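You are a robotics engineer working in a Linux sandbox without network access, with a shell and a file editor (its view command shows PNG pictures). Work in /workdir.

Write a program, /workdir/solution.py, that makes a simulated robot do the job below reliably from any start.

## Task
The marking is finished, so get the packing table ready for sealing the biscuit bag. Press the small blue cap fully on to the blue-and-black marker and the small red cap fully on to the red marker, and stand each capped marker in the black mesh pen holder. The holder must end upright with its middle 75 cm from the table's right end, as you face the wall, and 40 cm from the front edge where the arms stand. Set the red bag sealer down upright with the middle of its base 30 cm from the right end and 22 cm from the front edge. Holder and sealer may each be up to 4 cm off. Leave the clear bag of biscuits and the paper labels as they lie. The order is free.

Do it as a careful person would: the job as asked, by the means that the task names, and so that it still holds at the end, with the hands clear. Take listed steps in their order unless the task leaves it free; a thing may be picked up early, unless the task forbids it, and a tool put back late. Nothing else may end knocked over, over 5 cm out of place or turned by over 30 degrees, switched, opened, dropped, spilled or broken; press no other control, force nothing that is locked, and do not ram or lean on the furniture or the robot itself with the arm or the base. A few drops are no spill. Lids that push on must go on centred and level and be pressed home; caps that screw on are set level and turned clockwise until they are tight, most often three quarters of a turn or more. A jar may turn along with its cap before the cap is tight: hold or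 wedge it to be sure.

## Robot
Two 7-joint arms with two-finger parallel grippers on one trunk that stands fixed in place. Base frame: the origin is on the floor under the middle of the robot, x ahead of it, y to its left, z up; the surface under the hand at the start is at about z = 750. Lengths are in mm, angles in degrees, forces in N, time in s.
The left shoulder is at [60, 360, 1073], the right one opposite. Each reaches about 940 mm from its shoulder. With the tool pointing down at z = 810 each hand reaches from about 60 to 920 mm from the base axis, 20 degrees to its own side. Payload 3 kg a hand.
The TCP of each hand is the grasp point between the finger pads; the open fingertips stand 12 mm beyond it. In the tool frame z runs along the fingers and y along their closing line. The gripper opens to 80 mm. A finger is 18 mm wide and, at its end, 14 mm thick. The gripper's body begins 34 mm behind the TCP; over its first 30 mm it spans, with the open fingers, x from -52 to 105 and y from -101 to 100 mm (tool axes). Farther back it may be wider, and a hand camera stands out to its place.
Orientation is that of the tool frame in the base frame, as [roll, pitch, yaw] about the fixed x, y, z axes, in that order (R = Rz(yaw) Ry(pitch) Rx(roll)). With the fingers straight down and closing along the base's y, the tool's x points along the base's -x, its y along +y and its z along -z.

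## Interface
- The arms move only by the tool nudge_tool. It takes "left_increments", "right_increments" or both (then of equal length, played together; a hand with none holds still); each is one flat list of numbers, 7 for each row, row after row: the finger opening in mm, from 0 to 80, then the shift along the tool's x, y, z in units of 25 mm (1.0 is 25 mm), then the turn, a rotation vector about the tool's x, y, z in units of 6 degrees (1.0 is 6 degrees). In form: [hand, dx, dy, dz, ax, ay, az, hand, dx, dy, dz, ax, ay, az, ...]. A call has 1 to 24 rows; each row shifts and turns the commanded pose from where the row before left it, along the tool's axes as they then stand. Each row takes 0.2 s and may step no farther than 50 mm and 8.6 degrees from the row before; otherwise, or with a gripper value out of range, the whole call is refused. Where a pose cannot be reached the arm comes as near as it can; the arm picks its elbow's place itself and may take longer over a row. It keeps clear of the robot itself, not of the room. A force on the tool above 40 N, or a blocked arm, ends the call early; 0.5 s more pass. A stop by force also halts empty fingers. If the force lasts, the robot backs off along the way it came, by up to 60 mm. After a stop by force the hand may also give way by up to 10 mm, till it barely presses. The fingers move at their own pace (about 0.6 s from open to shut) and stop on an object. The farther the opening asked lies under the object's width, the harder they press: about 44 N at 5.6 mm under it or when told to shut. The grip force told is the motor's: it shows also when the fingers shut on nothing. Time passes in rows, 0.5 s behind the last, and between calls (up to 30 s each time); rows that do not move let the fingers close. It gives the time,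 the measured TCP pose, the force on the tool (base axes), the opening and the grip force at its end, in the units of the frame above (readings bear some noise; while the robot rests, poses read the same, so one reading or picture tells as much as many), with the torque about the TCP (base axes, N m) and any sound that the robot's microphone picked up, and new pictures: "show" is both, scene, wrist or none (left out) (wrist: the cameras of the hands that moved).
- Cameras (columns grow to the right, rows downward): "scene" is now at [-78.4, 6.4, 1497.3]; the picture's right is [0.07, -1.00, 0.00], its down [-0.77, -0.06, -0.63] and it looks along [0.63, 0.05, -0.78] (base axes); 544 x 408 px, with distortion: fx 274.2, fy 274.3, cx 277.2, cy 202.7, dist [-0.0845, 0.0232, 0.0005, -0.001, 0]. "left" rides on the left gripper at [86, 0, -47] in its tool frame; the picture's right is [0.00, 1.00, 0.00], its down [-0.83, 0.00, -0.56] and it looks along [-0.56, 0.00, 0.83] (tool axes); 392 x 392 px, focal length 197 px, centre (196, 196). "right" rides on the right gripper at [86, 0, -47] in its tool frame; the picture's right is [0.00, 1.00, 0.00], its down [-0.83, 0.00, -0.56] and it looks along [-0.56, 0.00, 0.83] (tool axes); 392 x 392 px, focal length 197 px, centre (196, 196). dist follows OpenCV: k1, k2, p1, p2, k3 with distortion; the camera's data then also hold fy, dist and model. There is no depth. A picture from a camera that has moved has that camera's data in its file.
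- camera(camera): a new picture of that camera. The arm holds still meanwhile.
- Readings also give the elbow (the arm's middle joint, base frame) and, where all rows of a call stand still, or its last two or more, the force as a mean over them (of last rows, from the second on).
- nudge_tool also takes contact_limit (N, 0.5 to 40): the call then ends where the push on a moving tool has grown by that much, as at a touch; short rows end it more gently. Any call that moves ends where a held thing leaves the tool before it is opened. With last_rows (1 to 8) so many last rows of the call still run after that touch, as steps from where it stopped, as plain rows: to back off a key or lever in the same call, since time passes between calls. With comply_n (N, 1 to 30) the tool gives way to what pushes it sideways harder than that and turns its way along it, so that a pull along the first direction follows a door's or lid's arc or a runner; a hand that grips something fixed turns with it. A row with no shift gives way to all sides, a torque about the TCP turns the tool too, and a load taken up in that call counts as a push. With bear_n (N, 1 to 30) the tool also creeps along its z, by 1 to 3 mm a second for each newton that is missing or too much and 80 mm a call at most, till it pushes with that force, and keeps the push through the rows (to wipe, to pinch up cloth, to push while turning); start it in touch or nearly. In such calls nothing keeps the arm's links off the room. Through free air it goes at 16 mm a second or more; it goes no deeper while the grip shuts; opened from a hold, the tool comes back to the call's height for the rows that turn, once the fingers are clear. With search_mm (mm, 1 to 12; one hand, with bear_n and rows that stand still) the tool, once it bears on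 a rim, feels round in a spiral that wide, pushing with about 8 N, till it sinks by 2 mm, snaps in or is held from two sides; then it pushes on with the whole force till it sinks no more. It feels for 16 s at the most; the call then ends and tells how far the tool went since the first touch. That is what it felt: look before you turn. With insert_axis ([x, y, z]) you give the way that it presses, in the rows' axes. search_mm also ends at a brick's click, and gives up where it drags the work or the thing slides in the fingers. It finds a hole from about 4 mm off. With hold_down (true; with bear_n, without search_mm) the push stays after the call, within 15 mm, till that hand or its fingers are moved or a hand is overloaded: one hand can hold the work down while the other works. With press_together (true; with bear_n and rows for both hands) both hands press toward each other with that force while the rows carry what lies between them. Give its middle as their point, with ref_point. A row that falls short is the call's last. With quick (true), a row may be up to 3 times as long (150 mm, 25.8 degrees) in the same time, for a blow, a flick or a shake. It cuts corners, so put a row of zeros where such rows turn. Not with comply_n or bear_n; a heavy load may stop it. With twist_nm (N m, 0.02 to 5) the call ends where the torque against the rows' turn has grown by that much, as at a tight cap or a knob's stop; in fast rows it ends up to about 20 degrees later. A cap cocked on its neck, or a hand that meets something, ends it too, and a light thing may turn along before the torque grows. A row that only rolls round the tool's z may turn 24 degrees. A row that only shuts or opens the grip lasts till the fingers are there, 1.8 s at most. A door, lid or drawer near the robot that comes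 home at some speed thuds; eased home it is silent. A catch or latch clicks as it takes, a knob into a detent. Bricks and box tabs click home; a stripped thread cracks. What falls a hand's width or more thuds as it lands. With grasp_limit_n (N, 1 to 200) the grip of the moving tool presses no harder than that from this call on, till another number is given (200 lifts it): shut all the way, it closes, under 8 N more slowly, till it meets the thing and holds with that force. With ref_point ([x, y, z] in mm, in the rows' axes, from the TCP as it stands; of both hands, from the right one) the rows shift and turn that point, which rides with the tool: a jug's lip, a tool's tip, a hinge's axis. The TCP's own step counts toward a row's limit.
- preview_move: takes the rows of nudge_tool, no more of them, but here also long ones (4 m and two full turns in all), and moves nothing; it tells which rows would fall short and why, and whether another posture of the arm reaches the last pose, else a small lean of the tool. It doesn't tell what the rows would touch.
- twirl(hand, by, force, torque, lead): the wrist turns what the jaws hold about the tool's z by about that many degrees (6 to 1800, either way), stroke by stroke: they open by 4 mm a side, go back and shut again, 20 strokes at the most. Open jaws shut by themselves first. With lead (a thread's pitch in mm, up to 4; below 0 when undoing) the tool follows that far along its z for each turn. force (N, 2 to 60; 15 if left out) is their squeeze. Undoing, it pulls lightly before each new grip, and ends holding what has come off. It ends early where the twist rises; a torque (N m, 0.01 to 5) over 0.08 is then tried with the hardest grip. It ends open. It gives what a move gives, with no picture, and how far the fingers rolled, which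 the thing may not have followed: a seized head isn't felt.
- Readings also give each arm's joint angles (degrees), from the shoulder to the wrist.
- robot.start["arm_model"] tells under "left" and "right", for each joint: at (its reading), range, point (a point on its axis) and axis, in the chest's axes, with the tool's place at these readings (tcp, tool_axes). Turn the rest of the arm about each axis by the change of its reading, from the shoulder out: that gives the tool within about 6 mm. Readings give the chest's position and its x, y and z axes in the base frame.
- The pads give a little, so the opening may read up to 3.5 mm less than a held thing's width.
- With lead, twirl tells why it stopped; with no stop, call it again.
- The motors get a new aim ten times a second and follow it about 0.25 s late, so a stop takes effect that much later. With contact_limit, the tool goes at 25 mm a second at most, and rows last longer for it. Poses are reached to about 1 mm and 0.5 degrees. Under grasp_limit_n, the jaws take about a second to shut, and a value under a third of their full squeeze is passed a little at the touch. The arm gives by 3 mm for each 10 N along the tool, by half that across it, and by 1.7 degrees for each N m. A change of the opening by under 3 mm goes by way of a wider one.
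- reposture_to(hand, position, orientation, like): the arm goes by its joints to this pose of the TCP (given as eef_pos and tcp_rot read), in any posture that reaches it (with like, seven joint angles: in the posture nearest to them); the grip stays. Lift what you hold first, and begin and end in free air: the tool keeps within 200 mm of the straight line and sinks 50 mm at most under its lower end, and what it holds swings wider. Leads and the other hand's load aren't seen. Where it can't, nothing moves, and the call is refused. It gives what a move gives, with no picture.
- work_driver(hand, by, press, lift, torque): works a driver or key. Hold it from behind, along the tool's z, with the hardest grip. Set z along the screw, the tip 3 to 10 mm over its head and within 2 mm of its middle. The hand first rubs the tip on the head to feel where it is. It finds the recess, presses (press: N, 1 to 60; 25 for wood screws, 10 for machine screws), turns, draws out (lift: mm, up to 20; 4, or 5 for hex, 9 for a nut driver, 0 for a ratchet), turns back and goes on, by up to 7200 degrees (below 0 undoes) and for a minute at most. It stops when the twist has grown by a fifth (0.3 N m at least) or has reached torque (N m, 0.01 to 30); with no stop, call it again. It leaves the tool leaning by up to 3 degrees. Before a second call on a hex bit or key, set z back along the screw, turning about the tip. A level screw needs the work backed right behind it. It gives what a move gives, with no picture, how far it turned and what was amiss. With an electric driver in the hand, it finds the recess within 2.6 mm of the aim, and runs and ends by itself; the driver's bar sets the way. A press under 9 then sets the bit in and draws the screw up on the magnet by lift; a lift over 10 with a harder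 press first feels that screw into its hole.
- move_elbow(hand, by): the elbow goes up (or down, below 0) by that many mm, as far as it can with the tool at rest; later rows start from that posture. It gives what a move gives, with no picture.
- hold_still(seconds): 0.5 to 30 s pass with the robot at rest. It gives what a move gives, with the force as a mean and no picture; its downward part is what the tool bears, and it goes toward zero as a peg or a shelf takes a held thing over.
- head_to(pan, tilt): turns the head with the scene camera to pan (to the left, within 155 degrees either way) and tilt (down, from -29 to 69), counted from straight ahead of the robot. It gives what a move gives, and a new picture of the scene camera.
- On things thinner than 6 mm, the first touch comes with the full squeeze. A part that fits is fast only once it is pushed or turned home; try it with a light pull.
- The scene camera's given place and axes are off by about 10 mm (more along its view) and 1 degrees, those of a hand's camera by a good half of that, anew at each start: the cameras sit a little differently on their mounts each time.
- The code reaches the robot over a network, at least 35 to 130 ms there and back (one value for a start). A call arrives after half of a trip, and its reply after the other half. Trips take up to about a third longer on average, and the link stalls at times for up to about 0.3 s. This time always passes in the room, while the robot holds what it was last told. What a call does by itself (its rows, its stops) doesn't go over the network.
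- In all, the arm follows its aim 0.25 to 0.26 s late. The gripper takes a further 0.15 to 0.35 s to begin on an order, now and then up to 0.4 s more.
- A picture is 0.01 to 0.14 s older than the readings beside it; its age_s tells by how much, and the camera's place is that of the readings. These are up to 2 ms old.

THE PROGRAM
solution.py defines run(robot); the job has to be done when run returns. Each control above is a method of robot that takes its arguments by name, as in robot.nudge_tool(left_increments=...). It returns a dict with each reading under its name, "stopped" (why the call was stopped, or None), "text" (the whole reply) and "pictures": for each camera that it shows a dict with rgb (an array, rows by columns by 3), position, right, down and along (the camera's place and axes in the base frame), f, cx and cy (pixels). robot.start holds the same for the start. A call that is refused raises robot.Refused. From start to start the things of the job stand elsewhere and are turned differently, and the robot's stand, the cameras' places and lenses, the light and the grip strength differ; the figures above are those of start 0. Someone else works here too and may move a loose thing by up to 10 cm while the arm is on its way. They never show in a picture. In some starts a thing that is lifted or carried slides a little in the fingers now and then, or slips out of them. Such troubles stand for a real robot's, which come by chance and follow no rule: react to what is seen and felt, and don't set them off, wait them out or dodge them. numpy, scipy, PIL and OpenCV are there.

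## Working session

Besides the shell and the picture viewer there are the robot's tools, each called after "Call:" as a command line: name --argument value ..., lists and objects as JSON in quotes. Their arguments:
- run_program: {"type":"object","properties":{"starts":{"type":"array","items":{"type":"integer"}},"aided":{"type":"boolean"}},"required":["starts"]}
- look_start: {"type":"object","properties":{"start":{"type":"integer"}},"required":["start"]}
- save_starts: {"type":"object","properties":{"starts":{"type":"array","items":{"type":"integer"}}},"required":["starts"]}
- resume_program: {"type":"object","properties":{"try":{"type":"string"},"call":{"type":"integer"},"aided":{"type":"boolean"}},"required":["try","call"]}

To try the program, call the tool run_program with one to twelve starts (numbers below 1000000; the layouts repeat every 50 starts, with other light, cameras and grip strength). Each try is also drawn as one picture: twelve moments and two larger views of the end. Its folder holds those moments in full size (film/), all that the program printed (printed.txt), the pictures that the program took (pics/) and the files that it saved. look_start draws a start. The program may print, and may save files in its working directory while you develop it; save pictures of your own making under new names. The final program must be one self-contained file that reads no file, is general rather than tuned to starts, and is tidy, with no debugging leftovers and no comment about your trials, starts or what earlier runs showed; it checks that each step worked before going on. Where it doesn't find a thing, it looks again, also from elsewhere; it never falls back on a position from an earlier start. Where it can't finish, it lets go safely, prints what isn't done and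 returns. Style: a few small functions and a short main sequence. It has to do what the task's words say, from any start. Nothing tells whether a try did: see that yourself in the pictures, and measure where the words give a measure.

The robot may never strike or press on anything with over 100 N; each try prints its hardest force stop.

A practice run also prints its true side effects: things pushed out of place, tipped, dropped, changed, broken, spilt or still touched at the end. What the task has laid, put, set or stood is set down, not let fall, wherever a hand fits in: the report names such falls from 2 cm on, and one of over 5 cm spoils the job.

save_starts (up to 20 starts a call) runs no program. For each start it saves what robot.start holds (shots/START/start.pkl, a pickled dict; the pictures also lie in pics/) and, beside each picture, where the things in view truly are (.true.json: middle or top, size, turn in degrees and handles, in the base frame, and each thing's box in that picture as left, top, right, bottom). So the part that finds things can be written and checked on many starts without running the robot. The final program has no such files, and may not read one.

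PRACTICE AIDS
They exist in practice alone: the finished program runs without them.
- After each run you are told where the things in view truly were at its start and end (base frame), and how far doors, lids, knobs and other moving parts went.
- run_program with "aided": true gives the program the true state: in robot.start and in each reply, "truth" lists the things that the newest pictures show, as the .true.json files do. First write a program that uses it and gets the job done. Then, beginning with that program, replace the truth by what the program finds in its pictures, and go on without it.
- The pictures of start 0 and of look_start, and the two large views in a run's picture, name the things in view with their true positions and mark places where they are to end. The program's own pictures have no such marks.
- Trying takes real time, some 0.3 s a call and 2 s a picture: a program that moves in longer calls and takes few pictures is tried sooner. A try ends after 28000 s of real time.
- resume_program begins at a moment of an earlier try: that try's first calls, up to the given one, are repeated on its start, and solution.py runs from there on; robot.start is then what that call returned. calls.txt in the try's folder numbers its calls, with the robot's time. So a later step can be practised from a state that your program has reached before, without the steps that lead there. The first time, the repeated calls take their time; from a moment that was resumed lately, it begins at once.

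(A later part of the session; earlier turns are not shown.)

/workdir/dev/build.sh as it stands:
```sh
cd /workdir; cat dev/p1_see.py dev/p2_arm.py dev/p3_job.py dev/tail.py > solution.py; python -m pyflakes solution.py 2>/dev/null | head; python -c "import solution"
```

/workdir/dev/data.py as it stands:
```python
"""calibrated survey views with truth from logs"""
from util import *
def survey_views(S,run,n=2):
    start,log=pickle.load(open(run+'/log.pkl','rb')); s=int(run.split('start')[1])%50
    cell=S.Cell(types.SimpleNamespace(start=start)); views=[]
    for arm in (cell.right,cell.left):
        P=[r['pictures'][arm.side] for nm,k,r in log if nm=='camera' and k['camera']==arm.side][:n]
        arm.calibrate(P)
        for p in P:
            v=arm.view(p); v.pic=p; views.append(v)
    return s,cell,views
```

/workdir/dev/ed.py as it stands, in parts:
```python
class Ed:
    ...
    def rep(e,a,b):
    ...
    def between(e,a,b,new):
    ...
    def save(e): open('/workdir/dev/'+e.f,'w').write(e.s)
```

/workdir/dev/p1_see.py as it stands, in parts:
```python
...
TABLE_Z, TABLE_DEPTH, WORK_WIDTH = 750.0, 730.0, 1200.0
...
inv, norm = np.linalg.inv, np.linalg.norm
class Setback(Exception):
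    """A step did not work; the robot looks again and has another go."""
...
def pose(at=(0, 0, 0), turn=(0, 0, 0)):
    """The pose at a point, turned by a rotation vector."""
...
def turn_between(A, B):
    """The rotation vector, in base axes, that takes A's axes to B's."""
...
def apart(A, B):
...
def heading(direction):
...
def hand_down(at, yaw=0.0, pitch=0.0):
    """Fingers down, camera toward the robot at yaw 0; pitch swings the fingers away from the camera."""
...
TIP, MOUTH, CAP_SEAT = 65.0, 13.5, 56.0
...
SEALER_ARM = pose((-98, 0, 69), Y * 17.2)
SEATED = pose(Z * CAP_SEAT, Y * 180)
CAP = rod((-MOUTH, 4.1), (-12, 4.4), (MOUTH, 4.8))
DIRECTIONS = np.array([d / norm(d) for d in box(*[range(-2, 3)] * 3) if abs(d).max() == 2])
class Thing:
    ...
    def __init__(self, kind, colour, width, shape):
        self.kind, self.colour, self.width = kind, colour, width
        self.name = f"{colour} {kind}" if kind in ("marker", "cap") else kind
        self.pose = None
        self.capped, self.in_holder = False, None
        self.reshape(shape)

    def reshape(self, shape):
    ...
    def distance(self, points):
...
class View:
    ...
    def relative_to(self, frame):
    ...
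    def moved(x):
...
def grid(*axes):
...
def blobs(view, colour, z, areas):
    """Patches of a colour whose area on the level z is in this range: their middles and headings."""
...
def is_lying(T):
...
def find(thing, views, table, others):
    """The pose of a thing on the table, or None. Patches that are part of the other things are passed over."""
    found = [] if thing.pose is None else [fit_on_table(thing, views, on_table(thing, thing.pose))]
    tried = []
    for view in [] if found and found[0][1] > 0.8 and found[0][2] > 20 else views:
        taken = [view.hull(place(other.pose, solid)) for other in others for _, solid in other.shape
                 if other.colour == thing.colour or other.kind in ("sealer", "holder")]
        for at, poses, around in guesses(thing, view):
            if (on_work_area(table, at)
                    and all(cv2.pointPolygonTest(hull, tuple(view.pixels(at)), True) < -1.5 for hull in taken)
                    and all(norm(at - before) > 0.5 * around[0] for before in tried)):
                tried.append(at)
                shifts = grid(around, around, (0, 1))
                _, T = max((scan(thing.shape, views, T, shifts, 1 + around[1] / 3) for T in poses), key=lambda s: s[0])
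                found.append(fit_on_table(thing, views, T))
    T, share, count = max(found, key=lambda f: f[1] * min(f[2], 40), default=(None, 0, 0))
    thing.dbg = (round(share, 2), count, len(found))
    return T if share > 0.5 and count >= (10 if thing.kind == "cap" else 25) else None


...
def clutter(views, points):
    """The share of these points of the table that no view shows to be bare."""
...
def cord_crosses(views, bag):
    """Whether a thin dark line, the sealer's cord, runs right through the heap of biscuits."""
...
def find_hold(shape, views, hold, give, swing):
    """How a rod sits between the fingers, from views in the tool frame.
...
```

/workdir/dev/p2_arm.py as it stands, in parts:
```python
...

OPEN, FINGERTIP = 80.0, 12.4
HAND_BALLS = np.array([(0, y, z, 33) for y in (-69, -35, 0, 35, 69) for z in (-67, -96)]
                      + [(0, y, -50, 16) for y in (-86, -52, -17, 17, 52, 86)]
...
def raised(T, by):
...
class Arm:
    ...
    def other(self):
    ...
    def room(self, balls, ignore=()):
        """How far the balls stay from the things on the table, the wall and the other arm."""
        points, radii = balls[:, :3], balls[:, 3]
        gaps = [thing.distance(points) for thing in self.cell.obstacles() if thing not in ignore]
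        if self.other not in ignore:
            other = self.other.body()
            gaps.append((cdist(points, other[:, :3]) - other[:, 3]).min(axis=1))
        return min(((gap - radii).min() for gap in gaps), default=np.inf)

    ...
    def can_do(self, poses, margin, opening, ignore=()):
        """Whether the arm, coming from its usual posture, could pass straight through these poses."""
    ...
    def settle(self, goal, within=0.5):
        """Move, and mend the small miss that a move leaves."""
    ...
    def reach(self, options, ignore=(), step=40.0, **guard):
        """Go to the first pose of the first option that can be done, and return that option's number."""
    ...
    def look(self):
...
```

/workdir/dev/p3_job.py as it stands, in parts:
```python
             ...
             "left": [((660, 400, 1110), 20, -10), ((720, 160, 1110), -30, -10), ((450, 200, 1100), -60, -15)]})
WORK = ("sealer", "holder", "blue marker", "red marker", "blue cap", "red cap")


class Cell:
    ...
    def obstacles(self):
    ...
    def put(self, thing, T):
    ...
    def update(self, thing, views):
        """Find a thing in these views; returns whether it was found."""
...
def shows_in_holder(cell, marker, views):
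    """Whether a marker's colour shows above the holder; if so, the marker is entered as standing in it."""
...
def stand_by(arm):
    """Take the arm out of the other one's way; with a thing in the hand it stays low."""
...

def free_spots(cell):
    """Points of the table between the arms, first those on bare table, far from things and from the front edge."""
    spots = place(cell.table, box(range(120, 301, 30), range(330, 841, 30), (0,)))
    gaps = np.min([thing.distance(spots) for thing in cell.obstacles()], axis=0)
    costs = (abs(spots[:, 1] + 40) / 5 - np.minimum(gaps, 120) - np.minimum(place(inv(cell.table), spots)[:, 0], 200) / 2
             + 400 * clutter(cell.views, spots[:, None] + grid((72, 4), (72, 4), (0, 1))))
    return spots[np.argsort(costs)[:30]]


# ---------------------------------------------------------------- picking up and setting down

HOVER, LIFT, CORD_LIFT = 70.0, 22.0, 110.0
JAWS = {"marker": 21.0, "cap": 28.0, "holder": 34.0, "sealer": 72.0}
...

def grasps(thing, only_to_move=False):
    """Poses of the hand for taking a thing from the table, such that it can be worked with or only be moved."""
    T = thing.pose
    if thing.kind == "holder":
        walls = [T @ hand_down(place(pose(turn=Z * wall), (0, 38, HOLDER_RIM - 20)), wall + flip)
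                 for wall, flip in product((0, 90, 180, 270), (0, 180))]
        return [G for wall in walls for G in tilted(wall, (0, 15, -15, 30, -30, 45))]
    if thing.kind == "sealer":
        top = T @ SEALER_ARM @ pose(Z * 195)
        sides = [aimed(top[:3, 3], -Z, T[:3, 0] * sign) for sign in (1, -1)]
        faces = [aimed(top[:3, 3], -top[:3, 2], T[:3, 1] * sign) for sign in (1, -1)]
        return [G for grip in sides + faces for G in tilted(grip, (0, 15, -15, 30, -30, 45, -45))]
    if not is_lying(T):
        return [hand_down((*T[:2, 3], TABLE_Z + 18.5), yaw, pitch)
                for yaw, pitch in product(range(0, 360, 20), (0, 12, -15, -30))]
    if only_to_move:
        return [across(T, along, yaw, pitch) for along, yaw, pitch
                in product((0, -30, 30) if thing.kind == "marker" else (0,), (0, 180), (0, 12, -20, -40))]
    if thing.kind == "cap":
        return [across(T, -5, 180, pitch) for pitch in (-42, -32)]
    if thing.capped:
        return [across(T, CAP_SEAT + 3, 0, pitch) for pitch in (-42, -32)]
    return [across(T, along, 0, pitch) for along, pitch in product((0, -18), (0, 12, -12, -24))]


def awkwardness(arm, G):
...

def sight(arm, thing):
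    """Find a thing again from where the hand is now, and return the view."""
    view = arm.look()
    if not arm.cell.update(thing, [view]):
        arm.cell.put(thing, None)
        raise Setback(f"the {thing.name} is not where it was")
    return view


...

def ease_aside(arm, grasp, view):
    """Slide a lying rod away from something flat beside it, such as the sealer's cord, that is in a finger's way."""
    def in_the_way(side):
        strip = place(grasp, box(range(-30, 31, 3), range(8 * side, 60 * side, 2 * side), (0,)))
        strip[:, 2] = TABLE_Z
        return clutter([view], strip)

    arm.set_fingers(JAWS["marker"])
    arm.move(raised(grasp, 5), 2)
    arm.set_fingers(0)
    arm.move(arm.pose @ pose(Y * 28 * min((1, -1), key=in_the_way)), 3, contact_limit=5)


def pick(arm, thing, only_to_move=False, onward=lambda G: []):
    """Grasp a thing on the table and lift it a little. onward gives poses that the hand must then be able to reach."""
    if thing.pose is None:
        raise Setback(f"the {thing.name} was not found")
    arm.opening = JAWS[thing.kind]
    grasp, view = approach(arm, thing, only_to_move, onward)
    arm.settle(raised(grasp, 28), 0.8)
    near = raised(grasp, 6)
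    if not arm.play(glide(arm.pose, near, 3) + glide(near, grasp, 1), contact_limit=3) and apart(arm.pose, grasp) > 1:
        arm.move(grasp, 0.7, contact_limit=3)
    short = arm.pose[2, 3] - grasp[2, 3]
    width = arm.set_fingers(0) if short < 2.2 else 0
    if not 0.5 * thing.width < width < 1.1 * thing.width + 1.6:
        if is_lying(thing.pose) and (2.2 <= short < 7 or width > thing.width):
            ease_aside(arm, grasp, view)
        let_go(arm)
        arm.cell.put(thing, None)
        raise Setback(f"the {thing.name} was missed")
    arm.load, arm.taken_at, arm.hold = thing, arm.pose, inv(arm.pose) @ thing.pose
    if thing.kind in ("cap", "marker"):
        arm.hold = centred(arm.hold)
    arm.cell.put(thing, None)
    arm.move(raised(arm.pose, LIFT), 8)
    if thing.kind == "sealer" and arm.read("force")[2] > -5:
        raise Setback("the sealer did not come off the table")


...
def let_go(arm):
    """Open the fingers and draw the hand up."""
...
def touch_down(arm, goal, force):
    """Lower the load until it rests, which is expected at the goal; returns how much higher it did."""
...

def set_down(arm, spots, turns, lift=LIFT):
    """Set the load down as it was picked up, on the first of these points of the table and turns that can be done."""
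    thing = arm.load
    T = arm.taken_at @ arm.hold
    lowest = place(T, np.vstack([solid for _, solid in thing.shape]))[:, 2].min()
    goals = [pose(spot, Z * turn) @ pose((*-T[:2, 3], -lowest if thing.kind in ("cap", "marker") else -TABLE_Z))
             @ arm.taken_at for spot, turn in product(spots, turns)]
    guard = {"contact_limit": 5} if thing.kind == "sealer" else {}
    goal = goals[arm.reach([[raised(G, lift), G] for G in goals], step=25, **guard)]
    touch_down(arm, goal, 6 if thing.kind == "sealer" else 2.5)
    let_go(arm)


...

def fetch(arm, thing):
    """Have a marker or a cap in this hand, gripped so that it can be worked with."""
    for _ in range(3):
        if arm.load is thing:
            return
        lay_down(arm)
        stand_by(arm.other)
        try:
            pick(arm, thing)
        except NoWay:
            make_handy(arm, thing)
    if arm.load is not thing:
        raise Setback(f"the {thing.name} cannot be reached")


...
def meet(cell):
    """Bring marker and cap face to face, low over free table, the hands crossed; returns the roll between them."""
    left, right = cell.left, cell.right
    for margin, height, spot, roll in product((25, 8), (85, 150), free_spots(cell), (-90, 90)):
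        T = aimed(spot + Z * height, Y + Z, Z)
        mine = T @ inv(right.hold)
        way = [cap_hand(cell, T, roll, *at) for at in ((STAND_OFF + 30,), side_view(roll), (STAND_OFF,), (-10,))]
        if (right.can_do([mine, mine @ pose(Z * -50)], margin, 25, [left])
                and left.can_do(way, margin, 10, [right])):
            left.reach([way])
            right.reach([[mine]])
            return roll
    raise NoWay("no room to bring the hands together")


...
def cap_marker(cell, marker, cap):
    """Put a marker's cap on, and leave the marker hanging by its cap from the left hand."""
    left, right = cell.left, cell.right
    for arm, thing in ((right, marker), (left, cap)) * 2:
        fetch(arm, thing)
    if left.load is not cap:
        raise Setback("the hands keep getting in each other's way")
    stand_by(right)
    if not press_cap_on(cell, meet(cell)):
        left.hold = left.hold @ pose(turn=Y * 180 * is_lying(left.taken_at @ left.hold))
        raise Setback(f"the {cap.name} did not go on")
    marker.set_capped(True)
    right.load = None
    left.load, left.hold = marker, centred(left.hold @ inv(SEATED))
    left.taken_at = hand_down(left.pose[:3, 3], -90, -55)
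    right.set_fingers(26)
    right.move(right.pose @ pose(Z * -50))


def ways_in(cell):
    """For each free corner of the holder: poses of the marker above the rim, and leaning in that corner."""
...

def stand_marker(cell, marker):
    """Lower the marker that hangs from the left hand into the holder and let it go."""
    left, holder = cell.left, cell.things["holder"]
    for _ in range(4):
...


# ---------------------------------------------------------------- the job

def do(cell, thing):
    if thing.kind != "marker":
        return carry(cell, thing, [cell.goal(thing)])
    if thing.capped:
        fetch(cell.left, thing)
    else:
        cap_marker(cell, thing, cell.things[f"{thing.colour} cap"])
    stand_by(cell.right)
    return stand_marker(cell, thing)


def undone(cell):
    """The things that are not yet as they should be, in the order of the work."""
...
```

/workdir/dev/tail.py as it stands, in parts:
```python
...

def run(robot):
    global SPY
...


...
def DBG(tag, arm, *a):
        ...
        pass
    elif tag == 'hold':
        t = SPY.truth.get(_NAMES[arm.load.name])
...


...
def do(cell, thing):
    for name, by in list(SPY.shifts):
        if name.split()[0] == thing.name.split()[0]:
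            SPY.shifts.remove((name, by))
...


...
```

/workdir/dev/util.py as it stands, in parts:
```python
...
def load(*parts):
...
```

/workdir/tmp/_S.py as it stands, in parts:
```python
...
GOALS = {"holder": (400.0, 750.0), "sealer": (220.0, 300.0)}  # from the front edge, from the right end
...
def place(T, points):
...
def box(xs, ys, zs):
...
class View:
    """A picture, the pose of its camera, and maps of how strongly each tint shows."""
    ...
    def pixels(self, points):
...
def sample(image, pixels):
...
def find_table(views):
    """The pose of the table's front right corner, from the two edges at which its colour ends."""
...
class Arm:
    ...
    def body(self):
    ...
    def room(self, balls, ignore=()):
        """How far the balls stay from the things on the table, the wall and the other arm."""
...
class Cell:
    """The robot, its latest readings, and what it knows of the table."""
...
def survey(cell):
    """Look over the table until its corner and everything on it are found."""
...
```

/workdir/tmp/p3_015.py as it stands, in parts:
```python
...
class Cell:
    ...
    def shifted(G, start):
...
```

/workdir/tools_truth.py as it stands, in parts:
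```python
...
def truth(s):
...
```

```bash
cd /workdir/dev; export OMP_NUM_THREADS=1 OPENBLAS_NUM_THREADS=1; cat > c_survey.py <<'E'
"""cache first-survey pictures with calibrated cameras: tmp/survey.pkl {start:[(picture,camera,clear)]}"""
from data import *
import os
S=load('p1_see','p2_arm','p3_job')
D=pickle.load(open('../tmp/survey.pkl','rb')) if os.path.exists('../tmp/survey.pkl') else {}
for run in sorted(glob.glob('../runs/*_start*'))[::-1]:
    s=int(run.split('start')[1])
    if s in D or int(run[8:11])<14 or not os.path.exists(run+'/log.pkl'): continue
    try: _,cell,views=survey_views(S,run)
    except Exception as e: print(run,repr(e)); continue
    if len(views)==4: D[s]=[(v.pic,v.camera,v.clear.astype(np.uint8)) for v in views]
pickle.dump(D,open('../tmp/survey.pkl','wb')); print(sorted(D))
E
python c_survey.py; cat > t_table.py <<'E'
from util import *
S=load('p1_see','p2_arm','p3_job'); D=pickle.load(open('../tmp/survey.pkl','rb'))
def views(s):
    V=[]
    for p,c,cl in D[s]:
        v=S.View(p,c); v.clear=cl.astype(np.float32); v.pic=p; V.append(v)
    return V
if __name__=='__main__':
  for s in sorted(D):
    t0=time.time(); T=S.find_table(views(s)); c=np.array(truth(s%50)['packing table']['top'])-[340,670,0]
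    print(s,None if T is None else [(S.place(T,(*g,0))-c-(*g,0))[:2] for g in S.GOALS.values()],getattr(S.find_table,'dbg',''),round(time.time()-t0,1))
E
python t_table.py
```

```text
[0, 1, 2, 3, 4, 5, 6, 7, 8, 9, 10, 11, 12, 13, 14, 16, 18, 19, 20, 21, 22, 23, 24, 25, 38]
0 [array([-3.,  2.]), array([-3.,  2.])]  2.3
1 [array([2., 4.]), array([2., 4.])]  1.7
2 [array([0., 7.]), array([0., 7.])]  1.7
3 [array([-1.,  4.]), array([-1.,  4.])]  1.9
4 [array([ 2., -2.]), array([ 2., -2.])]  2.3
5 [array([-1.,  5.]), array([-1.,  5.])]  1.8
6 [array([-2.,  4.]), array([-2.,  4.])]  2.1
7 [array([-1.,  1.]), array([-1.,  1.])]  1.6
8 [array([0., 1.]), array([0., 1.])]  1.6
9 [array([2., 7.]), array([2., 7.])]  1.5
10 [array([-5.,  1.]), array([-5.,  1.])]  1.6
11 [array([-1.,  4.]), array([-1.,  4.])]  1.6
12 [array([0., 4.]), array([0., 4.])]  1.5
13 [array([-3.,  4.]), array([-3.,  4.])]  1.5
14 [array([2., 1.]), array([2., 1.])]  1.5
16 [array([2., 4.]), array([2., 4.])]  1.5
18 [array([1., 2.]), array([1., 2.])]  1.6
19 [array([2., 5.]), array([2., 5.])]  1.8
20 [array([-1.,  1.]), array([-1.,  1.])]  1.6
21 [array([-5.,  7.]), array([-5.,  7.])]  1.6
22 [array([-1., 10.]), array([-1., 10.])]  1.8
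23 [array([2., 1.]), array([2., 1.])]  1.8
24 [array([ 1., -1.]), array([ 1., -1.])]  1.8
25 [array([346.,   4.]), array([346.,   4.])]  1.8
38 [array([-2.,  6.]), array([-2.,  6.])]  1.6
```

```bash
cd /workdir/dev; export OMP_NUM_THREADS=1 OPENBLAS_NUM_THREADS=1; cat > tmp_a.py <<'E'
from t_table import *
# colours either side of the true edges
for s in sorted(D):
    V=views(s); c=np.array(truth(s%50)['packing table']['top'])-[340,670,0]; out=[]
    for name,pts,n in (('front',S.box((0,),range(20,1100,5),(0,)),S.X),('right',S.box(range(20,700,5),(0,),(0,)),S.Y)):
        st=[];br=[]
        for v in V:
            a,b=v.pixels(c+pts+n*15),v.pixels(c+pts-n*15); ok=(S.sample(v.clear,a)>.9)&(S.sample(v.clear,b)>.9)
            st+=list((S.sample(v.tint['table'],a)-S.sample(v.tint['table'],b))[ok]); br+=list(np.log((S.sample(v.tint['any'],a)+.05)/(S.sample(v.tint['any'],b)+.05))[ok])
        out.append(f"{name} n{len(st)} tint {np.percentile(st,[10,50,90]).round(2).tolist()} bright {np.percentile(br,[10,50,90]).round(2).tolist()}")
    print(s,*out)
E
python tmp_a.py | sed 's/np.float..//g' | cut -c1-200
```

```text
0 front n461 tint [0.04, 0.06, 0.08] bright [-0.1, 0.19, 0.92] right n220 tint [0.06, 0.08, 0.1] bright [0.2, 0.53, 0.76]
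1 front n280 tint [0.04, 0.05, 0.07] bright [-0.12, 0.19, 0.96] right n195 tint [0.05, 0.07, 0.09] bright [0.01, 0.47, 0.8]
2 front n481 tint [0.04, 0.06, 0.08] bright [-0.35, 0.14, 0.66] right n198 tint [0.04, 0.08, 0.1] bright [0.06, 0.41, 0.82]
3 front n293 tint [0.04, 0.06, 0.07] bright [-0.08, 0.17, 1.02] right n219 tint [0.06, 0.08, 0.09] bright [0.05, 0.46, 0.75]
4 front n317 tint [0.04, 0.06, 0.07] bright [-0.09, 0.16, 1.02] right n211 tint [0.05, 0.08, 0.1] bright [0.01, 0.45, 0.93]
5 front n294 tint [0.04, 0.06, 0.08] bright [-0.17, 0.21, 1.02] right n237 tint [0.06, 0.08, 0.09] bright [0.05, 0.36, 0.55]
6 front n246 tint [0.03, 0.07, 0.08] bright [-0.16, 0.19, 1.43] right n214 tint [0.07, 0.08, 0.1] bright [0.0, 0.44, 0.77]
7 front n289 tint [0.04, 0.06, 0.08] bright [-0.09, 0.16, 0.99] right n199 tint [0.06, 0.08, 0.1] bright [0.05, 0.45, 0.75]
8 front n473 tint [0.04, 0.06, 0.08] bright [-0.16, 0.19, 1.03] right n176 tint [0.06, 0.08, 0.1] bright [0.01, 0.42, 0.7]
9 front n305 tint [0.04, 0.06, 0.08] bright [-0.17, 0.16, 1.02] right n215 tint [0.05, 0.08, 0.1] bright [-0.01, 0.42, 0.79]
10 front n263 tint [0.04, 0.06, 0.08] bright [-0.03, 0.21, 1.44] right n222 tint [0.05, 0.08, 0.1] bright [0.01, 0.49, 0.87]
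11 front n296 tint [0.03, 0.06, 0.08] bright [-0.19, 0.16, 0.99] right n202 tint [0.05, 0.08, 0.1] bright [0.0, 0.42, 0.76]
12 front n467 tint [0.04, 0.06, 0.08] bright [-0.12, 0.17, 0.87] right n188 tint [0.07, 0.08, 0.1] bright [-0.01, 0.34, 0.65]
13 front n472 tint [0.04, 0.06, 0.08] bright [-0.1, 0.18, 0.76] right n207 tint [0.06, 0.08, 0.11] bright [0.06, 0.45, 0.75]
14 front n298 tint [0.04, 0.06, 0.08] bright [-0.08, 0.16, 0.98] right n212 tint [0.0, 0.08, 0.1] bright [0.02, 0.37, 0.86]
16 front n295 tint [0.04, 0.06, 0.08] bright [-0.11, 0.15, 0.97] right n190 tint [0.06, 0.08, 0.1] bright [0.07, 0.49, 0.78]
18 front n265 tint [0.03, 0.06, 0.08] bright [-0.08, 0.23, 1.49] right n252 tint [0.06, 0.08, 0.09] bright [0.08, 0.52, 0.79]
19 front n305 tint [0.04, 0.06, 0.07] bright [-0.09, 0.2, 0.96] right n243 tint [0.06, 0.08, 0.09] bright [0.07, 0.47, 0.72]
20 front n300 tint [0.04, 0.06, 0.08] bright [-0.05, 0.19, 0.97] right n211 tint [0.02, 0.08, 0.1] bright [0.01, 0.43, 0.81]
21 front n262 tint [0.03, 0.06, 0.08] bright [-0.1, 0.07, 1.25] right n204 tint [0.06, 0.08, 0.11] bright [-0.01, 0.39, 0.7]
22 front n298 tint [0.03, 0.06, 0.08] bright [-0.13, 0.18, 0.99] right n189 tint [0.05, 0.07, 0.09] bright [-0.05, 0.36, 0.59]
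23 front n297 tint [0.04, 0.06, 0.08] bright [-0.08, 0.17, 0.99] right n202 tint [0.06, 0.08, 0.1] bright [0.01, 0.45, 0.85]
24 front n267 tint [0.03, 0.06, 0.08] bright [-0.14, 0.18, 1.45] right n258 tint [0.06, 0.08, 0.1] bright [0.04, 0.51, 0.78]
25 front n248 tint [0.03, 0.06, 0.08] bright [-0.09, 0.13, 1.33] right n207 tint [0.06, 0.08, 0.11] bright [0.0, 0.41, 0.71]
38 front n258 tint [0.04, 0.06, 0.08] bright [-0.09, 0.1, 1.39] right n167 tint [0.05, 0.07, 0.09] bright [0.04, 0.32, 0.67]
```

```bash
cd /workdir/dev; export OMP_NUM_THREADS=1 OPENBLAS_NUM_THREADS=1; cat ed.py; cp -r /workdir/dev /workdir/tmp/dev_bak_1930 2>/dev/null; cat > tmp_e.py <<'E'
from ed import Ed
Ed('p1_see.py').between('def find_table(views):','def blobs(','''def table_edge(views, T, offsets, span):
    """How clearly, and at which of the offsets along T's x, the table's colour begins over this span of T's y."""
    ground = place(T, box(offsets, span, (0,))).reshape(len(offsets), -1, 3)
    total = count = 0
    for view in views:
        pixels = view.pixels(ground)
        tint = sample(view.tint["table"], pixels)
        seen = (sample(view.clear, pixels) > 0.9) & (abs(tint) < 0.2)
        both = seen[6:] & seen[:-6]
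        total = total + ((tint[6:] - tint[:-6]).clip(-0.08, 0.08) * both).sum(axis=1)
        count = count + both.sum(axis=1)
    scores = np.convolve(total / (count + 60), np.ones(5) / 5, "same")
    return scores.max(), offsets[3 + scores.argmax()]


def find_table(views):
    """The pose of the table's front right corner, or None: its front edge is before the robot, its end to the right."""
    found = []
    for yaw in range(-10, 11, 2):
        T = pose(Z * TABLE_Z, Z * yaw)
        front, x = table_edge(views, T, np.arange(120, 560, 3), np.arange(-400, 500, 3))
        end, y = table_edge(views, T @ pose(turn=Z * 90), np.arange(-1000, -300, 3), -x - np.arange(0, TABLE_DEPTH, 3))
        found.append((front + end, min(front, end), T @ pose((x, y, 0))))
    _, clearness, T = max(found, key=lambda f: f[0])
    find_table.dbg = [round(float(f[0]), 3) for f in found[3:8]], round(float(clearness), 3)
    return T if clearness > 0.025 else None


''').save()
E
python tmp_e.py; python t_table.py
```

```text
class Ed:
    def __init__(e,f): e.f=f; e.s=open('/workdir/dev/'+f).read()
    def rep(e,a,b):
        assert e.s.count(a)==1,(e.s.count(a),a)
        e.s=e.s.replace(a,b); return e
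    def between(e,a,b,new):
        i=e.s.index(a); j=e.s.index(b,i) if b else len(e.s); e.s=e.s[:i]+new+e.s[j:]; return e
    def save(e): open('/workdir/dev/'+e.f,'w').write(e.s)
0 [array([-1.,  2.]), array([-1.,  2.])] ([0.051, 0.081, 0.103, 0.08, 0.054], 0.047) 1.4
1 [array([1., 4.]), array([1., 4.])] ([0.045, 0.069, 0.09, 0.068, 0.044], 0.041) 1.2
2 [array([-1.,  7.]), array([-1.,  7.])] ([0.045, 0.072, 0.097, 0.077, 0.05], 0.047) 1.2
3 [array([-2.,  4.]), array([-2.,  4.])] ([0.045, 0.072, 0.099, 0.075, 0.051], 0.044) 1.3
4 [array([ 1., -2.]), array([ 1., -2.])] ([0.049, 0.075, 0.093, 0.072, 0.048], 0.042) 1.3
5 [array([-2.,  5.]), array([-2.,  5.])] ([0.053, 0.081, 0.099, 0.073, 0.048], 0.045) 1.3
6 [array([-3.,  4.]), array([-3.,  4.])] ([0.048, 0.077, 0.101, 0.07, 0.047], 0.043) 1.2
7 [array([-2.,  1.]), array([-2.,  1.])] ([0.049, 0.075, 0.097, 0.075, 0.052], 0.042) 1.3
8 [array([-1.,  1.]), array([-1.,  1.])] ([0.048, 0.079, 0.1, 0.075, 0.051], 0.047) 1.2
9 [array([1., 7.]), array([1., 7.])] ([0.05, 0.078, 0.1, 0.073, 0.05], 0.046) 1.8
10 [array([-3.,  1.]), array([-3.,  1.])] ([0.05, 0.076, 0.099, 0.071, 0.051], 0.043) 1.3
11 [array([-2.,  4.]), array([-2.,  4.])] ([0.047, 0.075, 0.094, 0.069, 0.046], 0.042) 1.3
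12 [array([-1.,  7.]), array([-1.,  7.])] ([0.049, 0.079, 0.104, 0.08, 0.052], 0.048) 1.4
13 [array([-1.,  4.]), array([-1.,  4.])] ([0.052, 0.082, 0.102, 0.077, 0.051], 0.047) 1.3
14 [array([1., 1.]), array([1., 1.])] ([0.046, 0.074, 0.095, 0.069, 0.045], 0.042) 1.5
16 [array([1., 4.]), array([1., 4.])] ([0.048, 0.077, 0.098, 0.072, 0.049], 0.042) 1.4
18 [array([0., 2.]), array([0., 2.])] ([0.049, 0.075, 0.1, 0.076, 0.05], 0.042) 1.4
19 [array([1., 5.]), array([1., 5.])] ([0.052, 0.079, 0.096, 0.071, 0.048], 0.043) 1.4
20 [array([-2.,  1.]), array([-2.,  1.])] ([0.046, 0.075, 0.098, 0.073, 0.048], 0.044) 1.4
21 [array([-3.,  7.]), array([-3.,  7.])] ([0.047, 0.074, 0.099, 0.073, 0.051], 0.041) 1.3
22 [array([ 1., 10.]), array([ 1., 10.])] ([0.048, 0.075, 0.094, 0.072, 0.05], 0.04) 1.4
23 [array([1., 1.]), array([1., 1.])] ([0.046, 0.077, 0.1, 0.068, 0.045], 0.046) 1.3
24 [array([0., 2.]), array([0., 2.])] ([0.057, 0.083, 0.097, 0.068, 0.049], 0.041) 1.4
25 [array([-3.,  4.]), array([-3.,  4.])] ([0.046, 0.073, 0.101, 0.073, 0.049], 0.043) 1.3
38 [array([-3.,  6.]), array([-3.,  6.])] ([0.046, 0.069, 0.094, 0.07, 0.048], 0.042) 1.2
```

```bash
cd /workdir/dev; export OMP_NUM_THREADS=1 OPENBLAS_NUM_THREADS=1; python - <<'E'
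from util import *
S=load('p1_see','p2_arm','p3_job')
start,log=pickle.load(open('../runs/020_start23/log.pkl','rb'))
for i in (505,506,510,511):
    r=log[i][2]; print([l for l in r['text'].splitlines() if not any(l.startswith(k) for k in ('left_','right_','clock','chest','head '))])
    cell=S.Cell(types.SimpleNamespace(start=start)); cell.readings=r
    print(r['right_eef_pos'],r['right_tcp_rot'],cell.left.room(cell.left.body()), np.reshape(log[i][1]['left_increments'],(-1,7)).sum(axis=0))
# least room between arms in the successful runs
import collections
m=[]
for run in sorted(glob.glob('../runs/01[789]_*')):
    start,log=pickle.load(open(run+'/log.pkl','rb')); cell=S.Cell(types.SimpleNamespace(start=start)); best=[]
    for n,k,r in log:
        if n=='nudge_tool' and isinstance(r,dict):
            t=[l for l in r['text'].splitlines() if 'hand:' in l or 'short' in l]
            if t and any('short' in l or 'clear' in l for l in t): print(run,t)
E
```

```text
['left hand out of reach, approached as far as the arm can: row 16 (row 16: the arm would meet the other arm; short by 5.0 mm and 2.0 degrees)', "left joints allow a turn about the tool's z of: [110.0, -70.0]"]
[520.3, -400.8, 815.0] [179.7, -0.2, -134.7] 27.089588427161075 [ 0.   2.3 -6.6  0.   0.   0.  15.3]
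['left hand out of reach, approached as far as the arm can: row 1 (row 1: the arm would meet the other arm; short by 29.0 mm and 3.0 degrees)', "left joints allow a turn about the tool's z of: [110.0, -70.0]"]
[520.2, -400.8, 815.1] [179.7, -0.2, -134.7] 27.002660722252728 [ 0.  -0.1 -0.2  1.2  0.1 -0.   0.4]
['left hand out of reach, approached as far as the arm can: row 1 (row 1: the arm would meet the other arm; short by 3.0 mm and 6.0 degrees)', "left joints allow a turn about the tool's z of: [20.0, -60.0]"]
[520.3, -400.7, 815.1] [179.7, -0.2, -134.7] 26.284644477397464 [  0.    0.1  -0.3   1.2   0.   -0.  -14.9]
['left hand out of reach, approached as far as the arm can: row 2 (row 2: the arm would meet the other arm; short by 3.0 mm and 7.0 degrees)', "left joints allow a turn about the tool's z of: [20.0, -20.0]"]
[520.3, -400.6, 815.1] [179.7, -0.2, -134.7] 23.344545894662048 [  0.    0.1  -0.3   1.2   0.   -0.  -14.7]
```

```bash
cd /workdir/dev; export OMP_NUM_THREADS=1 OPENBLAS_NUM_THREADS=1; python - <<'E'
from util import *
S=load('p1_see','p2_arm','p3_job')
start,log=pickle.load(open('../runs/019_start21/log.pkl','rb')); cell=S.Cell(types.SimpleNamespace(start=start))
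for i,(n,k,r) in enumerate(log[:90]):
    if n=='nudge_tool':
        cell.readings=r; g=cell.left.room(cell.left.body())
        if g<120: print(i+1,[x[0] for x in k if 'incr' in x],round(g),end=' | ')
start,log=pickle.load(open('../runs/020_start23/log.pkl','rb')); cell=S.Cell(types.SimpleNamespace(start=start)); cell.readings=log[505][2]
A,B=cell.left.body(),cell.right.body(); G=S.cdist(A[:,:3],B[:,:3])-A[:,3:]-B[:,3]
print()
for k in np.argsort(G.ravel())[:8]:
    i,j=np.unravel_index(k,G.shape); print(i,j,round(G[i,j]),A[i],B[j])
print(len(A))
E
```

```text
43 ['r'] 103 | 44 ['l'] 78 | 46 ['l'] 76 | 49 ['l'] 65 | 50 ['l'] 65 | 51 ['l'] 64 | 52 ['l'] 65 | 53 ['l'] 54 | 54 ['l'] 37 | 55 ['l'] 37 | 56 ['l'] 37 | 57 ['r'] 34 | 58 ['r'] 48 | 77 ['l'] 84 | 79 ['l'] 83 | 80 ['l'] 83 | 81 ['l'] 84 | 82 ['l'] 83 | 83 ['l'] 84 | 84 ['l'] 84 | 85 ['l'] 82 | 86 ['r'] 80 | 88 ['r'] 104 | 89 ['l'] 75 | 
1 9 27 [ 511.6 -268.2  911.    33. ] [ 471.8 -352.4  911.4   33. ]
0 8 27 [ 511.6 -268.1  882.    33. ] [ 471.7 -352.3  882.4   33. ]
10 8 31 [ 499.1 -279.5  864.9   16. ] [ 471.7 -352.3  882.4   33. ]
1 8 31 [ 511.6 -268.2  911.    33. ] [ 471.7 -352.3  882.4   33. ]
0 9 32 [ 511.6 -268.1  882.    33. ] [ 471.8 -352.4  911.4   33. ]
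10 15 41 [ 499.1 -279.5  864.9   16. ] [ 459.5 -340.4  865.4   16. ]
0 15 42 [ 511.6 -268.1  882.    33. ] [ 459.5 -340.4  865.4   16. ]
10 9 42 [ 499.1 -279.5  864.9   16. ] [ 471.8 -352.4  911.4   33. ]
39
```

```bash
cd /workdir/dev; export OMP_NUM_THREADS=1 OPENBLAS_NUM_THREADS=1; cat > tmp_e.py <<'E'
from ed import Ed
Ed('p1_see.py').rep('''    return T if share > 0.5 and count >= (10 if thing.kind == "cap" else 25) else None
''','''    if share <= 0.5 or count < (10 if thing.kind == "cap" else 25):
        return None
    if thing.kind == "cap" and thing.pose is not None and T[:3, 2] @ thing.pose[:3, 2] < -0.7:
        return T @ END_FOR_END  # a lying cap's ends look alike, so it keeps the way round that it was thought to have
    return T
''').rep('''SEATED = pose(Z * CAP_SEAT, Y * 180)
''','''END_FOR_END = pose(turn=Y * 180)
SEATED = pose(Z * CAP_SEAT) @ END_FOR_END
''').save()
Ed('p2_arm.py').rep('''            gaps.append((cdist(points, other[:, :3]) - other[:, 3]).min(axis=1))''',
'''            gaps.append((cdist(points, other[:, :3]) - other[:, 3]).min(axis=1) - ARM_GAP)''').rep(
'''OPEN, FINGERTIP = 80.0, 12.4
''','''OPEN, FINGERTIP, ARM_GAP = 80.0, 12.4, 28.0
''').save()
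e=Ed('p3_job.py')
e.between('def free_spots(cell):','# ---------------------------------------------------------------- picking','''def free_spots(cell):
    """Points of the table between the arms, first those on bare table, far from things and from the front edge."""
    spots = place(cell.table, box(range(120, 301, 30), range(330, 841, 30), (0,)))
    gaps = np.min([thing.distance(spots) - FILM * (thing.kind == "bag") for thing in cell.obstacles()], axis=0)
    costs = (abs(spots[:, 1] + 40) / 5 - np.minimum(gaps, 120) - np.minimum(place(inv(cell.table), spots)[:, 0], 200) / 2
             + 400 * clutter(cell.views, spots[:, None] + grid((72, 4), (72, 4), (0, 1))))
    return spots[np.argsort(costs)[:30]]


''')
e.rep('''WORK = ("sealer", "holder", "blue marker", "red marker", "blue cap", "red cap")
''','''WORK = ("sealer", "holder", "blue marker", "red marker", "blue cap", "red cap")
FILM = 60.0  # the bag's clear film hardly shows; it is given this much room round the biscuits
''')
e.rep('''def grasps(thing, only_to_move=False):
    """Poses of the hand for taking a thing from the table, such that it can be worked with or only be moved."""
    T = thing.pose
''','''def grasps(thing, T, only_to_move=False):
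    """Poses of the hand for taking a thing from this pose, such that it can be worked with or only be moved."""
''')
e.between('def sight(arm, thing):','def ease_aside(','''def sight(cell, thing, views):
    """Find a thing again in these views."""
    if not cell.update(thing, views):
        raise Setback(f"the {thing.name} is not where it was")


def approach(arm, thing, only_to_move, onward):
    """Bring the hand over a thing and look at it from there; returns the pose at which to grasp it, and the view."""
    for _ in range(4):
        options = sorted(grasps(thing, thing.pose, only_to_move),
                         key=lambda G: awkwardness(arm, G) + apart(G, thing.pose) / 4)
        planned = options[arm.reach([[raised(G, HOVER), G, *onward(G)] for G in options], [thing])]
        view = arm.look()
        sight(arm.cell, thing, [view])
        miss, grasp = min(((apart(G, planned) + norm(turn_between(G, planned)), G)
                           for G in grasps(thing, thing.pose, only_to_move)), key=lambda pair: pair[0])
        if miss < 14:
            return grasp, view
    raise Setback(f"the {thing.name} does not stay put")


''')
e.rep('''        let_go(arm)
        arm.cell.put(thing, None)
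        raise''','''        let_go(arm)
        raise''')
e.between('def set_down(','def fetch(','''def shifted(T, spot, turn):
    """The move along the table that brings the pose T to a point and turns it there."""
    return pose(spot, Z * turn) @ pose((*-T[:2, 3], -TABLE_Z))


def set_down(arm, places, lift=LIFT):
    """Set the load down as it was picked up, at the first of these places (a point and a turn) that can be done."""
    thing, T = arm.load, arm.taken_at @ arm.hold
    guard, force = ({"contact_limit": 5}, 6) if thing.kind == "sealer" else ({}, 2.5)
    rise = TABLE_Z - place(T, np.vstack([solid for _, solid in thing.shape]))[:, 2].min() if thing.small else 0
    goals = [raised(shifted(T, spot, turn) @ arm.taken_at, rise) for spot, turn in places]
    touch_down(arm, goals[arm.reach([[raised(G, lift), G] for G in goals], step=25, **guard)], force)
    let_go(arm)


def lay_down(arm):
    """Empty the hand: a small thing goes back to its place or to a free spot, else the load is lowered where it is."""
    if arm.load and arm.load.small:
        home = np.r_[(arm.taken_at @ arm.hold)[:2, 3], TABLE_Z]
        with suppress(Setback):
            set_down(arm, product([home, *free_spots(arm.cell)[:12]], (0, 45, -45, 90, -90, 180)))
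    if arm.load:
        touch_down(arm, raised(arm.pose, arm.taken_at[2, 3] - arm.pose[2, 3]), 6 if arm.load.kind == "sealer" else 2.5)
        let_go(arm)


def carry(cell, thing, spots):
    """Carry the holder or the sealer to the first of these points of the table that can be done."""
    arm, bag = cell.left if thing.kind == "holder" else cell.right, cell.things["bag"].pose
    swing = thing.pose[:3, 0] * (10 if thing.kind == "sealer" else 0)  # the sealer swings back as it hangs
    lay_down(arm)
    stand_by(arm.other)
    pick(arm, thing, onward=lambda G: [raised(G, 45), raised(pose(spots[0] - thing.pose[:3, 3]) @ G, 45)])
    lift = LIFT
    if thing.kind == "sealer" and bag is not None and cord_crosses(cell.views, bag):
        lift = CORD_LIFT
        arm.move(raised(arm.taken_at, lift), 10)
    set_down(arm, product(spots + swing, (0, 20, -20, 45, -45, 90, -90)), lift)
    sight(cell, thing, [arm.look()])


def handy_places(arm, thing):
    """Free spots, each with a turn, at which this arm could take the thing for its work."""
    def awkward(spot, turn):
        return min((awkwardness(arm, G) for G in grasps(thing, shifted(thing.pose, spot, turn) @ thing.pose)[:4]
                    if arm.can_do([raised(G, HOVER), G], 15, JAWS[thing.kind], [thing, arm.other])), default=np.inf)

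    places = list(product(free_spots(arm.cell)[:20:2], range(-150, 181, 30)))
    costs = [awkward(*place) + number / 6 for number, place in enumerate(places)]
    return [places[number] for number in np.argsort(costs) if costs[number] < np.inf]


def make_handy(arm, thing):
    """Move a rod that the arm cannot take as it lies to a better place, or else move its big neighbour away."""
    cell, places = arm.cell, handy_places(arm, thing)
    for helper, (spot, turn) in product((arm, arm.other), places[:12]):
        move = shifted(thing.pose, spot, turn)
        lay_down(helper)
        stand_by(helper.other)
        with suppress(NoWay):
            pick(helper, thing, True, lambda G: [raised(G, 45), raised(move @ G, 45)])
        if helper.load:
            return set_down(helper, [(spot, turn), *places])
    big = min((cell.things["holder"], cell.things["sealer"]), key=lambda big: big.distance(thing.pose[None, :3, 3]))
    away = heading(big.pose[:3, 3] - thing.pose[:3, 3])
    spots = [big.pose[:3, 3] + pose(turn=Z * (away + turn))[:3, 0] * 110 for turn in (0, 40, -40, 80, -80)]
    return carry(cell, big, sorted(spots, key=lambda spot: max(0, norm(spot[:2]) - 820)))


''')
e.rep('''    if thing.kind in ("cap", "marker"):
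        arm.hold = centred''','''    if thing.small:
        arm.hold = centred''')
e.rep('''        left.hold = left.hold @ pose(turn=Y * 180 * is_lying(left.taken_at @ left.hold))
''','''        if is_lying(left.taken_at @ left.hold):
            left.hold = left.hold @ END_FOR_END
''')
e.between('def stand_marker(','# ---------------------------------------------------------------- the job','''def side_look(cell):
    """A view of the holder and of the marker above it, from the right hand and along the left one's closing line."""
    line, holder = cell.left.pose[:3, 1], cell.things["holder"].pose[:3, 3]
    yaw = heading(line * np.sign(line @ (holder - cell.right.shoulder)))
    cell.right.opening = OPEN
    cell.right.reach([[hand_down(holder + place(pose(turn=Z * (yaw + off)), (-back, 0, up)), yaw + off, pitch)]
                      for off, (back, up, pitch) in product((0, -20, 20, -40, 40, -60, 60),
                                                            ((230, 300, 25), (260, 380, 20), (320, 400, 25)))])
    return cell.right.look()


def stand_marker(cell, marker):
    """Lower the marker that hangs from the left hand into the holder and let it go."""
    left, holder = cell.left, cell.things["holder"]
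    for _ in range(4):
        stand_by(cell.right)
        ways = list(ways_in(cell))
        way = ways[left.reach([[T @ inv(left.hold) for T in way] for way in ways], [holder])]
        before, hold, views = holder.pose, left.hold, [side_look(cell), left.look()]
        sight(cell, holder, views)
        left.hold = find_hold(marker.shape, [view.relative_to(left.pose) for view in views], hold, (6, 10), 48)
        DBG('hold', left, hold)
        if apart(before, holder.pose) > 10 or apart(hold, left.hold) > 10:
            continue
        above, goal = (pose(holder.pose[:3, 3] - before[:3, 3]) @ T @ inv(left.hold) for T in way)
        left.settle(above, 2)
        high = touch_down(left, goal, 2)
        DBG('floor', left, high)
        if abs(high) < 13:
            marker.in_holder = inv(holder.pose) @ left.pose @ left.hold
            let_go(left)
            if not shows_in_holder(cell, marker, [cell.right.look()]):
                raise Setback(f"the {marker.name} is not seen in the holder")
            return
        left.move(above)
    raise Setback(f"the {marker.name} did not go into the holder")


''')
e.rep('''    stand_by(cell.right)
    return stand_marker''','''    return stand_marker''')
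e.between('def run(robot):',None,'''def empty_hands(cell):
    for arm in (cell.left, cell.right):
        if arm.load:
            lay_down(arm)
            stand_by(arm)


def run(robot):
    cell = Cell(robot)
    DBG('cell', cell)
    tries = Counter()
    for _ in range(ROUNDS):
        try:
            empty_hands(cell)
            survey(cell)
            work = [thing for thing in undone(cell) if tries[thing] < TRIES]
            if not work:
                break
            for thing in sorted(work, key=lambda thing: tries[thing] // 3):
                tries[thing] += 1
                do(cell, thing)
        except (Setback, robot.Refused) as setback:
            DBG('setback', cell.left, setback)
    with suppress(Setback, robot.Refused):
        empty_hands(cell)
    left_over = ", ".join(thing.name for thing in undone(cell))
    print(f"Not done: {left_over}." if left_over else "The table is ready.")
''')
e.rep('''# ---------------------------------------------------------------- the job

''','''# ---------------------------------------------------------------- the job

ROUNDS, TRIES = 30, 7


''')
e.save()
Ed('p1_see.py').rep('''        self.name = f"{colour} {kind}" if kind in ("marker", "cap") else kind
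''','''        self.small = kind in ("marker", "cap")
        self.name = f"{colour} {kind}" if self.small else kind
''').save()
Ed('tail.py').rep("""    elif tag == 'hold':""","""    elif tag == 'floor' and abs(a[0]) < 4:
        pass
    elif tag == 'hold':""").rep("if name.split()[0] == thing.name.split()[0]:","if name.split()[0] == thing.name.split()[0] and cell.things[name].pose is not None:").save()
E
python tmp_e.py; sh build.sh; (python kin.py 0 20 > ../tmp/k1.txt &  python kin.py 20 40 > ../tmp/k2.txt; wait); cut -c1-200 ../tmp/k1.txt ../tmp/k2.txt
```

```text
0  [[210, 330, 85], [210, 360, 85], 'The table is ready.']  575 5s 
1  [[240, 840, 85], [210, 360, 85], 'The table is ready.']  613 6s 
2  [[210, 840, 85], [180, 360, 85], 'The table is ready.']  595 5s 
3  [[240, 840, 85], [180, 360, 85], 'The table is ready.']  597 6s 
4  [[270, 330, 85], [210, 360, 85], 'The table is ready.']  598 7s 
5  [[210, 330, 85], [210, 360, 85], 'The table is ready.']  595 6s 
6  [[210, 840, 85], [180, 360, 85], 'The table is ready.']  594 5s 
7  [[270, 330, 85], [210, 360, 85], 'The table is ready.']  600 5s 
8  [[210, 840, 85], [210, 360, 85], 'The table is ready.']  607 6s 
9  [[210, 840, 85], [120, 390, 85], 'The table is ready.']  603 5s 
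10  [[240, 840, 85], [210, 360, 85], 'The table is ready.']  617 7s 
11  [[240, 840, 85], [180, 360, 85], 'The table is ready.']  603 6s 
12  [[210, 840, 85], [210, 840, 85], 'The table is ready.']  599 7s 
13  [[270, 330, 85], [210, 360, 85], 'The table is ready.']  583 11s 
14  [[210, 840, 85], [150, 360, 85], 'The table is ready.']  601 8s 
15  [[210, 330, 85], [210, 360, 85], 'The table is ready.']  592 7s 
16  [[270, 330, 85], [210, 360, 85], 'The table is ready.']  593 7s 
17  [[240, 840, 85], [210, 360, 85], 'The table is ready.']  596 7s 
18  [[180, 330, 85], [210, 360, 85], 'The table is ready.']  578 8s 
19  [[210, 330, 85], [210, 360, 85], 'The table is ready.']  583 7s 
20  [[210, 840, 85], [180, 360, 85], 'The table is ready.']  599 6s 
21  [[240, 840, 85], [210, 360, 85], 'The table is ready.']  599 6s 
22  [[210, 840, 85], [210, 360, 85], 'The table is ready.']  607 7s 
23  [[210, 840, 85], [210, 360, 85], 'The table is ready.']  591 6s 
24  [[270, 330, 85], [210, 360, 85], 'The table is ready.']  596 5s 
25  [[240, 840, 85], [210, 360, 85], 'The table is ready.']  598 5s 
26  [[210, 840, 85], [210, 360, 85], 'The table is ready.']  618 5s 
27  [[210, 330, 85], [210, 360, 85], 'The table is ready.']  602 6s 
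28  [[210, 840, 85], [180, 360, 85], 'The table is ready.']  591 6s 
29  [[210, 840, 85], [150, 360, 85], 'The table is ready.']  592 6s 
30  [[180, 330, 85], [180, 360, 85], 'The table is ready.']  589 6s 
31  [[240, 840, 85], [210, 360, 85], 'The table is ready.']  598 6s 
32  [[210, 840, 85], [210, 840, 85], 'The table is ready.']  613 11s 
33  [[180, 330, 85], [180, 360, 85], 'The table is ready.']  581 9s 
34  [[210, 840, 85], 'SB no clear way for the left arm do>cap_marker>meet>reach>plan', 'SB no clear way for the left arm do>cap_marker>meet>reach>plan', 'SB no clear way for the left arm do>cap_marker
35  [[210, 330, 85], [210, 360, 85], 'The table is ready.']  598 6s 
36  [[210, 840, 85], [210, 360, 85], 'The table is ready.']  585 5s 
37  [[270, 330, 85], [300, 390, 85], 'The table is ready.']  589 5s 
38  [[240, 840, 85], [210, 360, 85], 'The table is ready.']  632 6s 
39  [[210, 840, 85], [210, 360, 85], 'The table is ready.']  581 8s 
```

```bash
cd /workdir/dev; export OMP_NUM_THREADS=1 OPENBLAS_NUM_THREADS=1; cat > tmp_e.py <<'E'
from ed import Ed
e=Ed('p3_job.py')
e.rep('def free_spots(cell):','def free_spots(cell, film=FILM):').rep('- FILM * (thing.kind','- film * (thing.kind')
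e.rep('product((25, 8), (85, 150), free_spots(cell), (-90, 90))','product((25, 8), (85, 150), free_spots(cell, film=0), (-90, 90))')
e.rep('''            left.reach([way])
            right.reach([[mine]])
            return roll
''','''            with suppress(NoWay):
                left.reach([way])
                right.reach([[mine]])
                return roll
''')
e.save()
E
python tmp_e.py; sh build.sh; (python kin.py 0 20 > ../tmp/k1.txt &  python kin.py 20 40 > ../tmp/k2.txt; wait); cat ../tmp/k1.txt ../tmp/k2.txt | grep -c "\], 'The table is ready"; cut -c1-60 ../tmp/k1.txt | head -8; (python kin.py 0 20 100 > ../tmp/k1.txt &  python kin.py 20 40 100 > ../tmp/k2.txt; wait); cat ../tmp/k1.txt ../tmp/k2.txt | grep -E "SB|EXC|handy|Not done|left'|right'" | cut -c1-330
```

```text
40
0  [[240, 810, 85], [210, 420, 85], 'The table is ready.']  
1  [[210, 810, 85], [210, 420, 85], 'The table is ready.']  
2  [[240, 810, 85], [180, 420, 85], 'The table is ready.']  
3  [[240, 810, 85], [210, 420, 85], 'The table is ready.']  
4  [[240, 810, 85], [210, 420, 85], 'The table is ready.']  
5  [[240, 810, 85], [210, 420, 85], 'The table is ready.']  
6  [[240, 810, 85], [180, 420, 85], 'The table is ready.']  
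7  [[240, 810, 85], [210, 420, 85], 'The table is ready.']  
```

```bash
cd /workdir/dev; export OMP_NUM_THREADS=1 OPENBLAS_NUM_THREADS=1; cat ../tmp/k1.txt ../tmp/k2.txt | grep -c "table is ready"; (timeout 560 python kin.py 0 20 100 1 1 > ../tmp/k1.txt &  timeout 560 python kin.py 20 40 100 1 1 > ../tmp/k2.txt; wait); cat ../tmp/k1.txt ../tmp/k2.txt | sed -E 's/\[[0-9]+, [0-9]+, [0-9]+\],? ?//g; s/The table is ready/OK/' | cut -c1-260
```

```text
40
0 red cap [131. 468.] -1  ['OK.']  629 12s 
1 red marker [203. 343.] -28 {np.str_('red marker')} ['handy red marker', 'OK.']  579 15s 
2 red marker [215. 362.] 167 {np.str_('red marker')} ['OK.']  527 36s 
3 blue cap [259. 828.] -51  ['OK.']  659 9s 
4 blue cap [229. 713.] 135  ['OK.']  680 27s 
5 red marker [247. 463.] 74  ['OK.']  610 9s 
20 red marker [184. 503.] -157 {np.str_('red marker')} ['OK.']  522 8s 
21 red marker [222. 350.] -74 {np.str_('red marker')} ['handy red marker', 'OK.']  550 18s 
22 red cap [251. 532.] -64  ['OK.']  678 11s 
23 blue marker [ 66. 808.] -68 {np.str_('blue marker')} ['OK.']  479 6s 
24 red cap [243. 374.] -124  ['OK.']  672 21s 
25 red marker [139. 457.] -79 {np.str_('red marker')} ['handy red marker', 'OK.']  568 22s 
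26 red marker [226. 332.] 45  ['OK.']  608 8s 
27 blue cap [266. 833.] 114  ['OK.']  693 43s 
28 blue cap [179. 782.] 29  ['OK.']  666 19s 
29 blue cap [276. 678.] -30  ['OK.']  635 16s 
30 blue cap [308. 801.] -89  ['OK.']  659 13s 
31 red marker [129. 408.] -5  ['OK.']  597 9s 
32 red cap [250. 388.] -59  ['OK.']  663 13s 
33 blue cap [182. 764.] -145  ['OK.']  627 27s 
34 red cap [143. 467.] 109  ['handy red cap', 'OK.']  738 23s 
35 red marker [267. 363.] 66 {np.str_('red marker')} ['handy red marker', 'OK.']  630 51s 
36 red cap [270. 494.] -59  ['OK.']  650 20s 
37 red marker [112. 455.] 171 {np.str_('red marker')} ['OK.']  531 10s 
38 blue cap [268. 694.] -49  ['OK.']  666 11s 
39 red marker [194. 359.] -87 {np.str_('red marker')} ['handy red marker', 'OK.']  602 29s 
```

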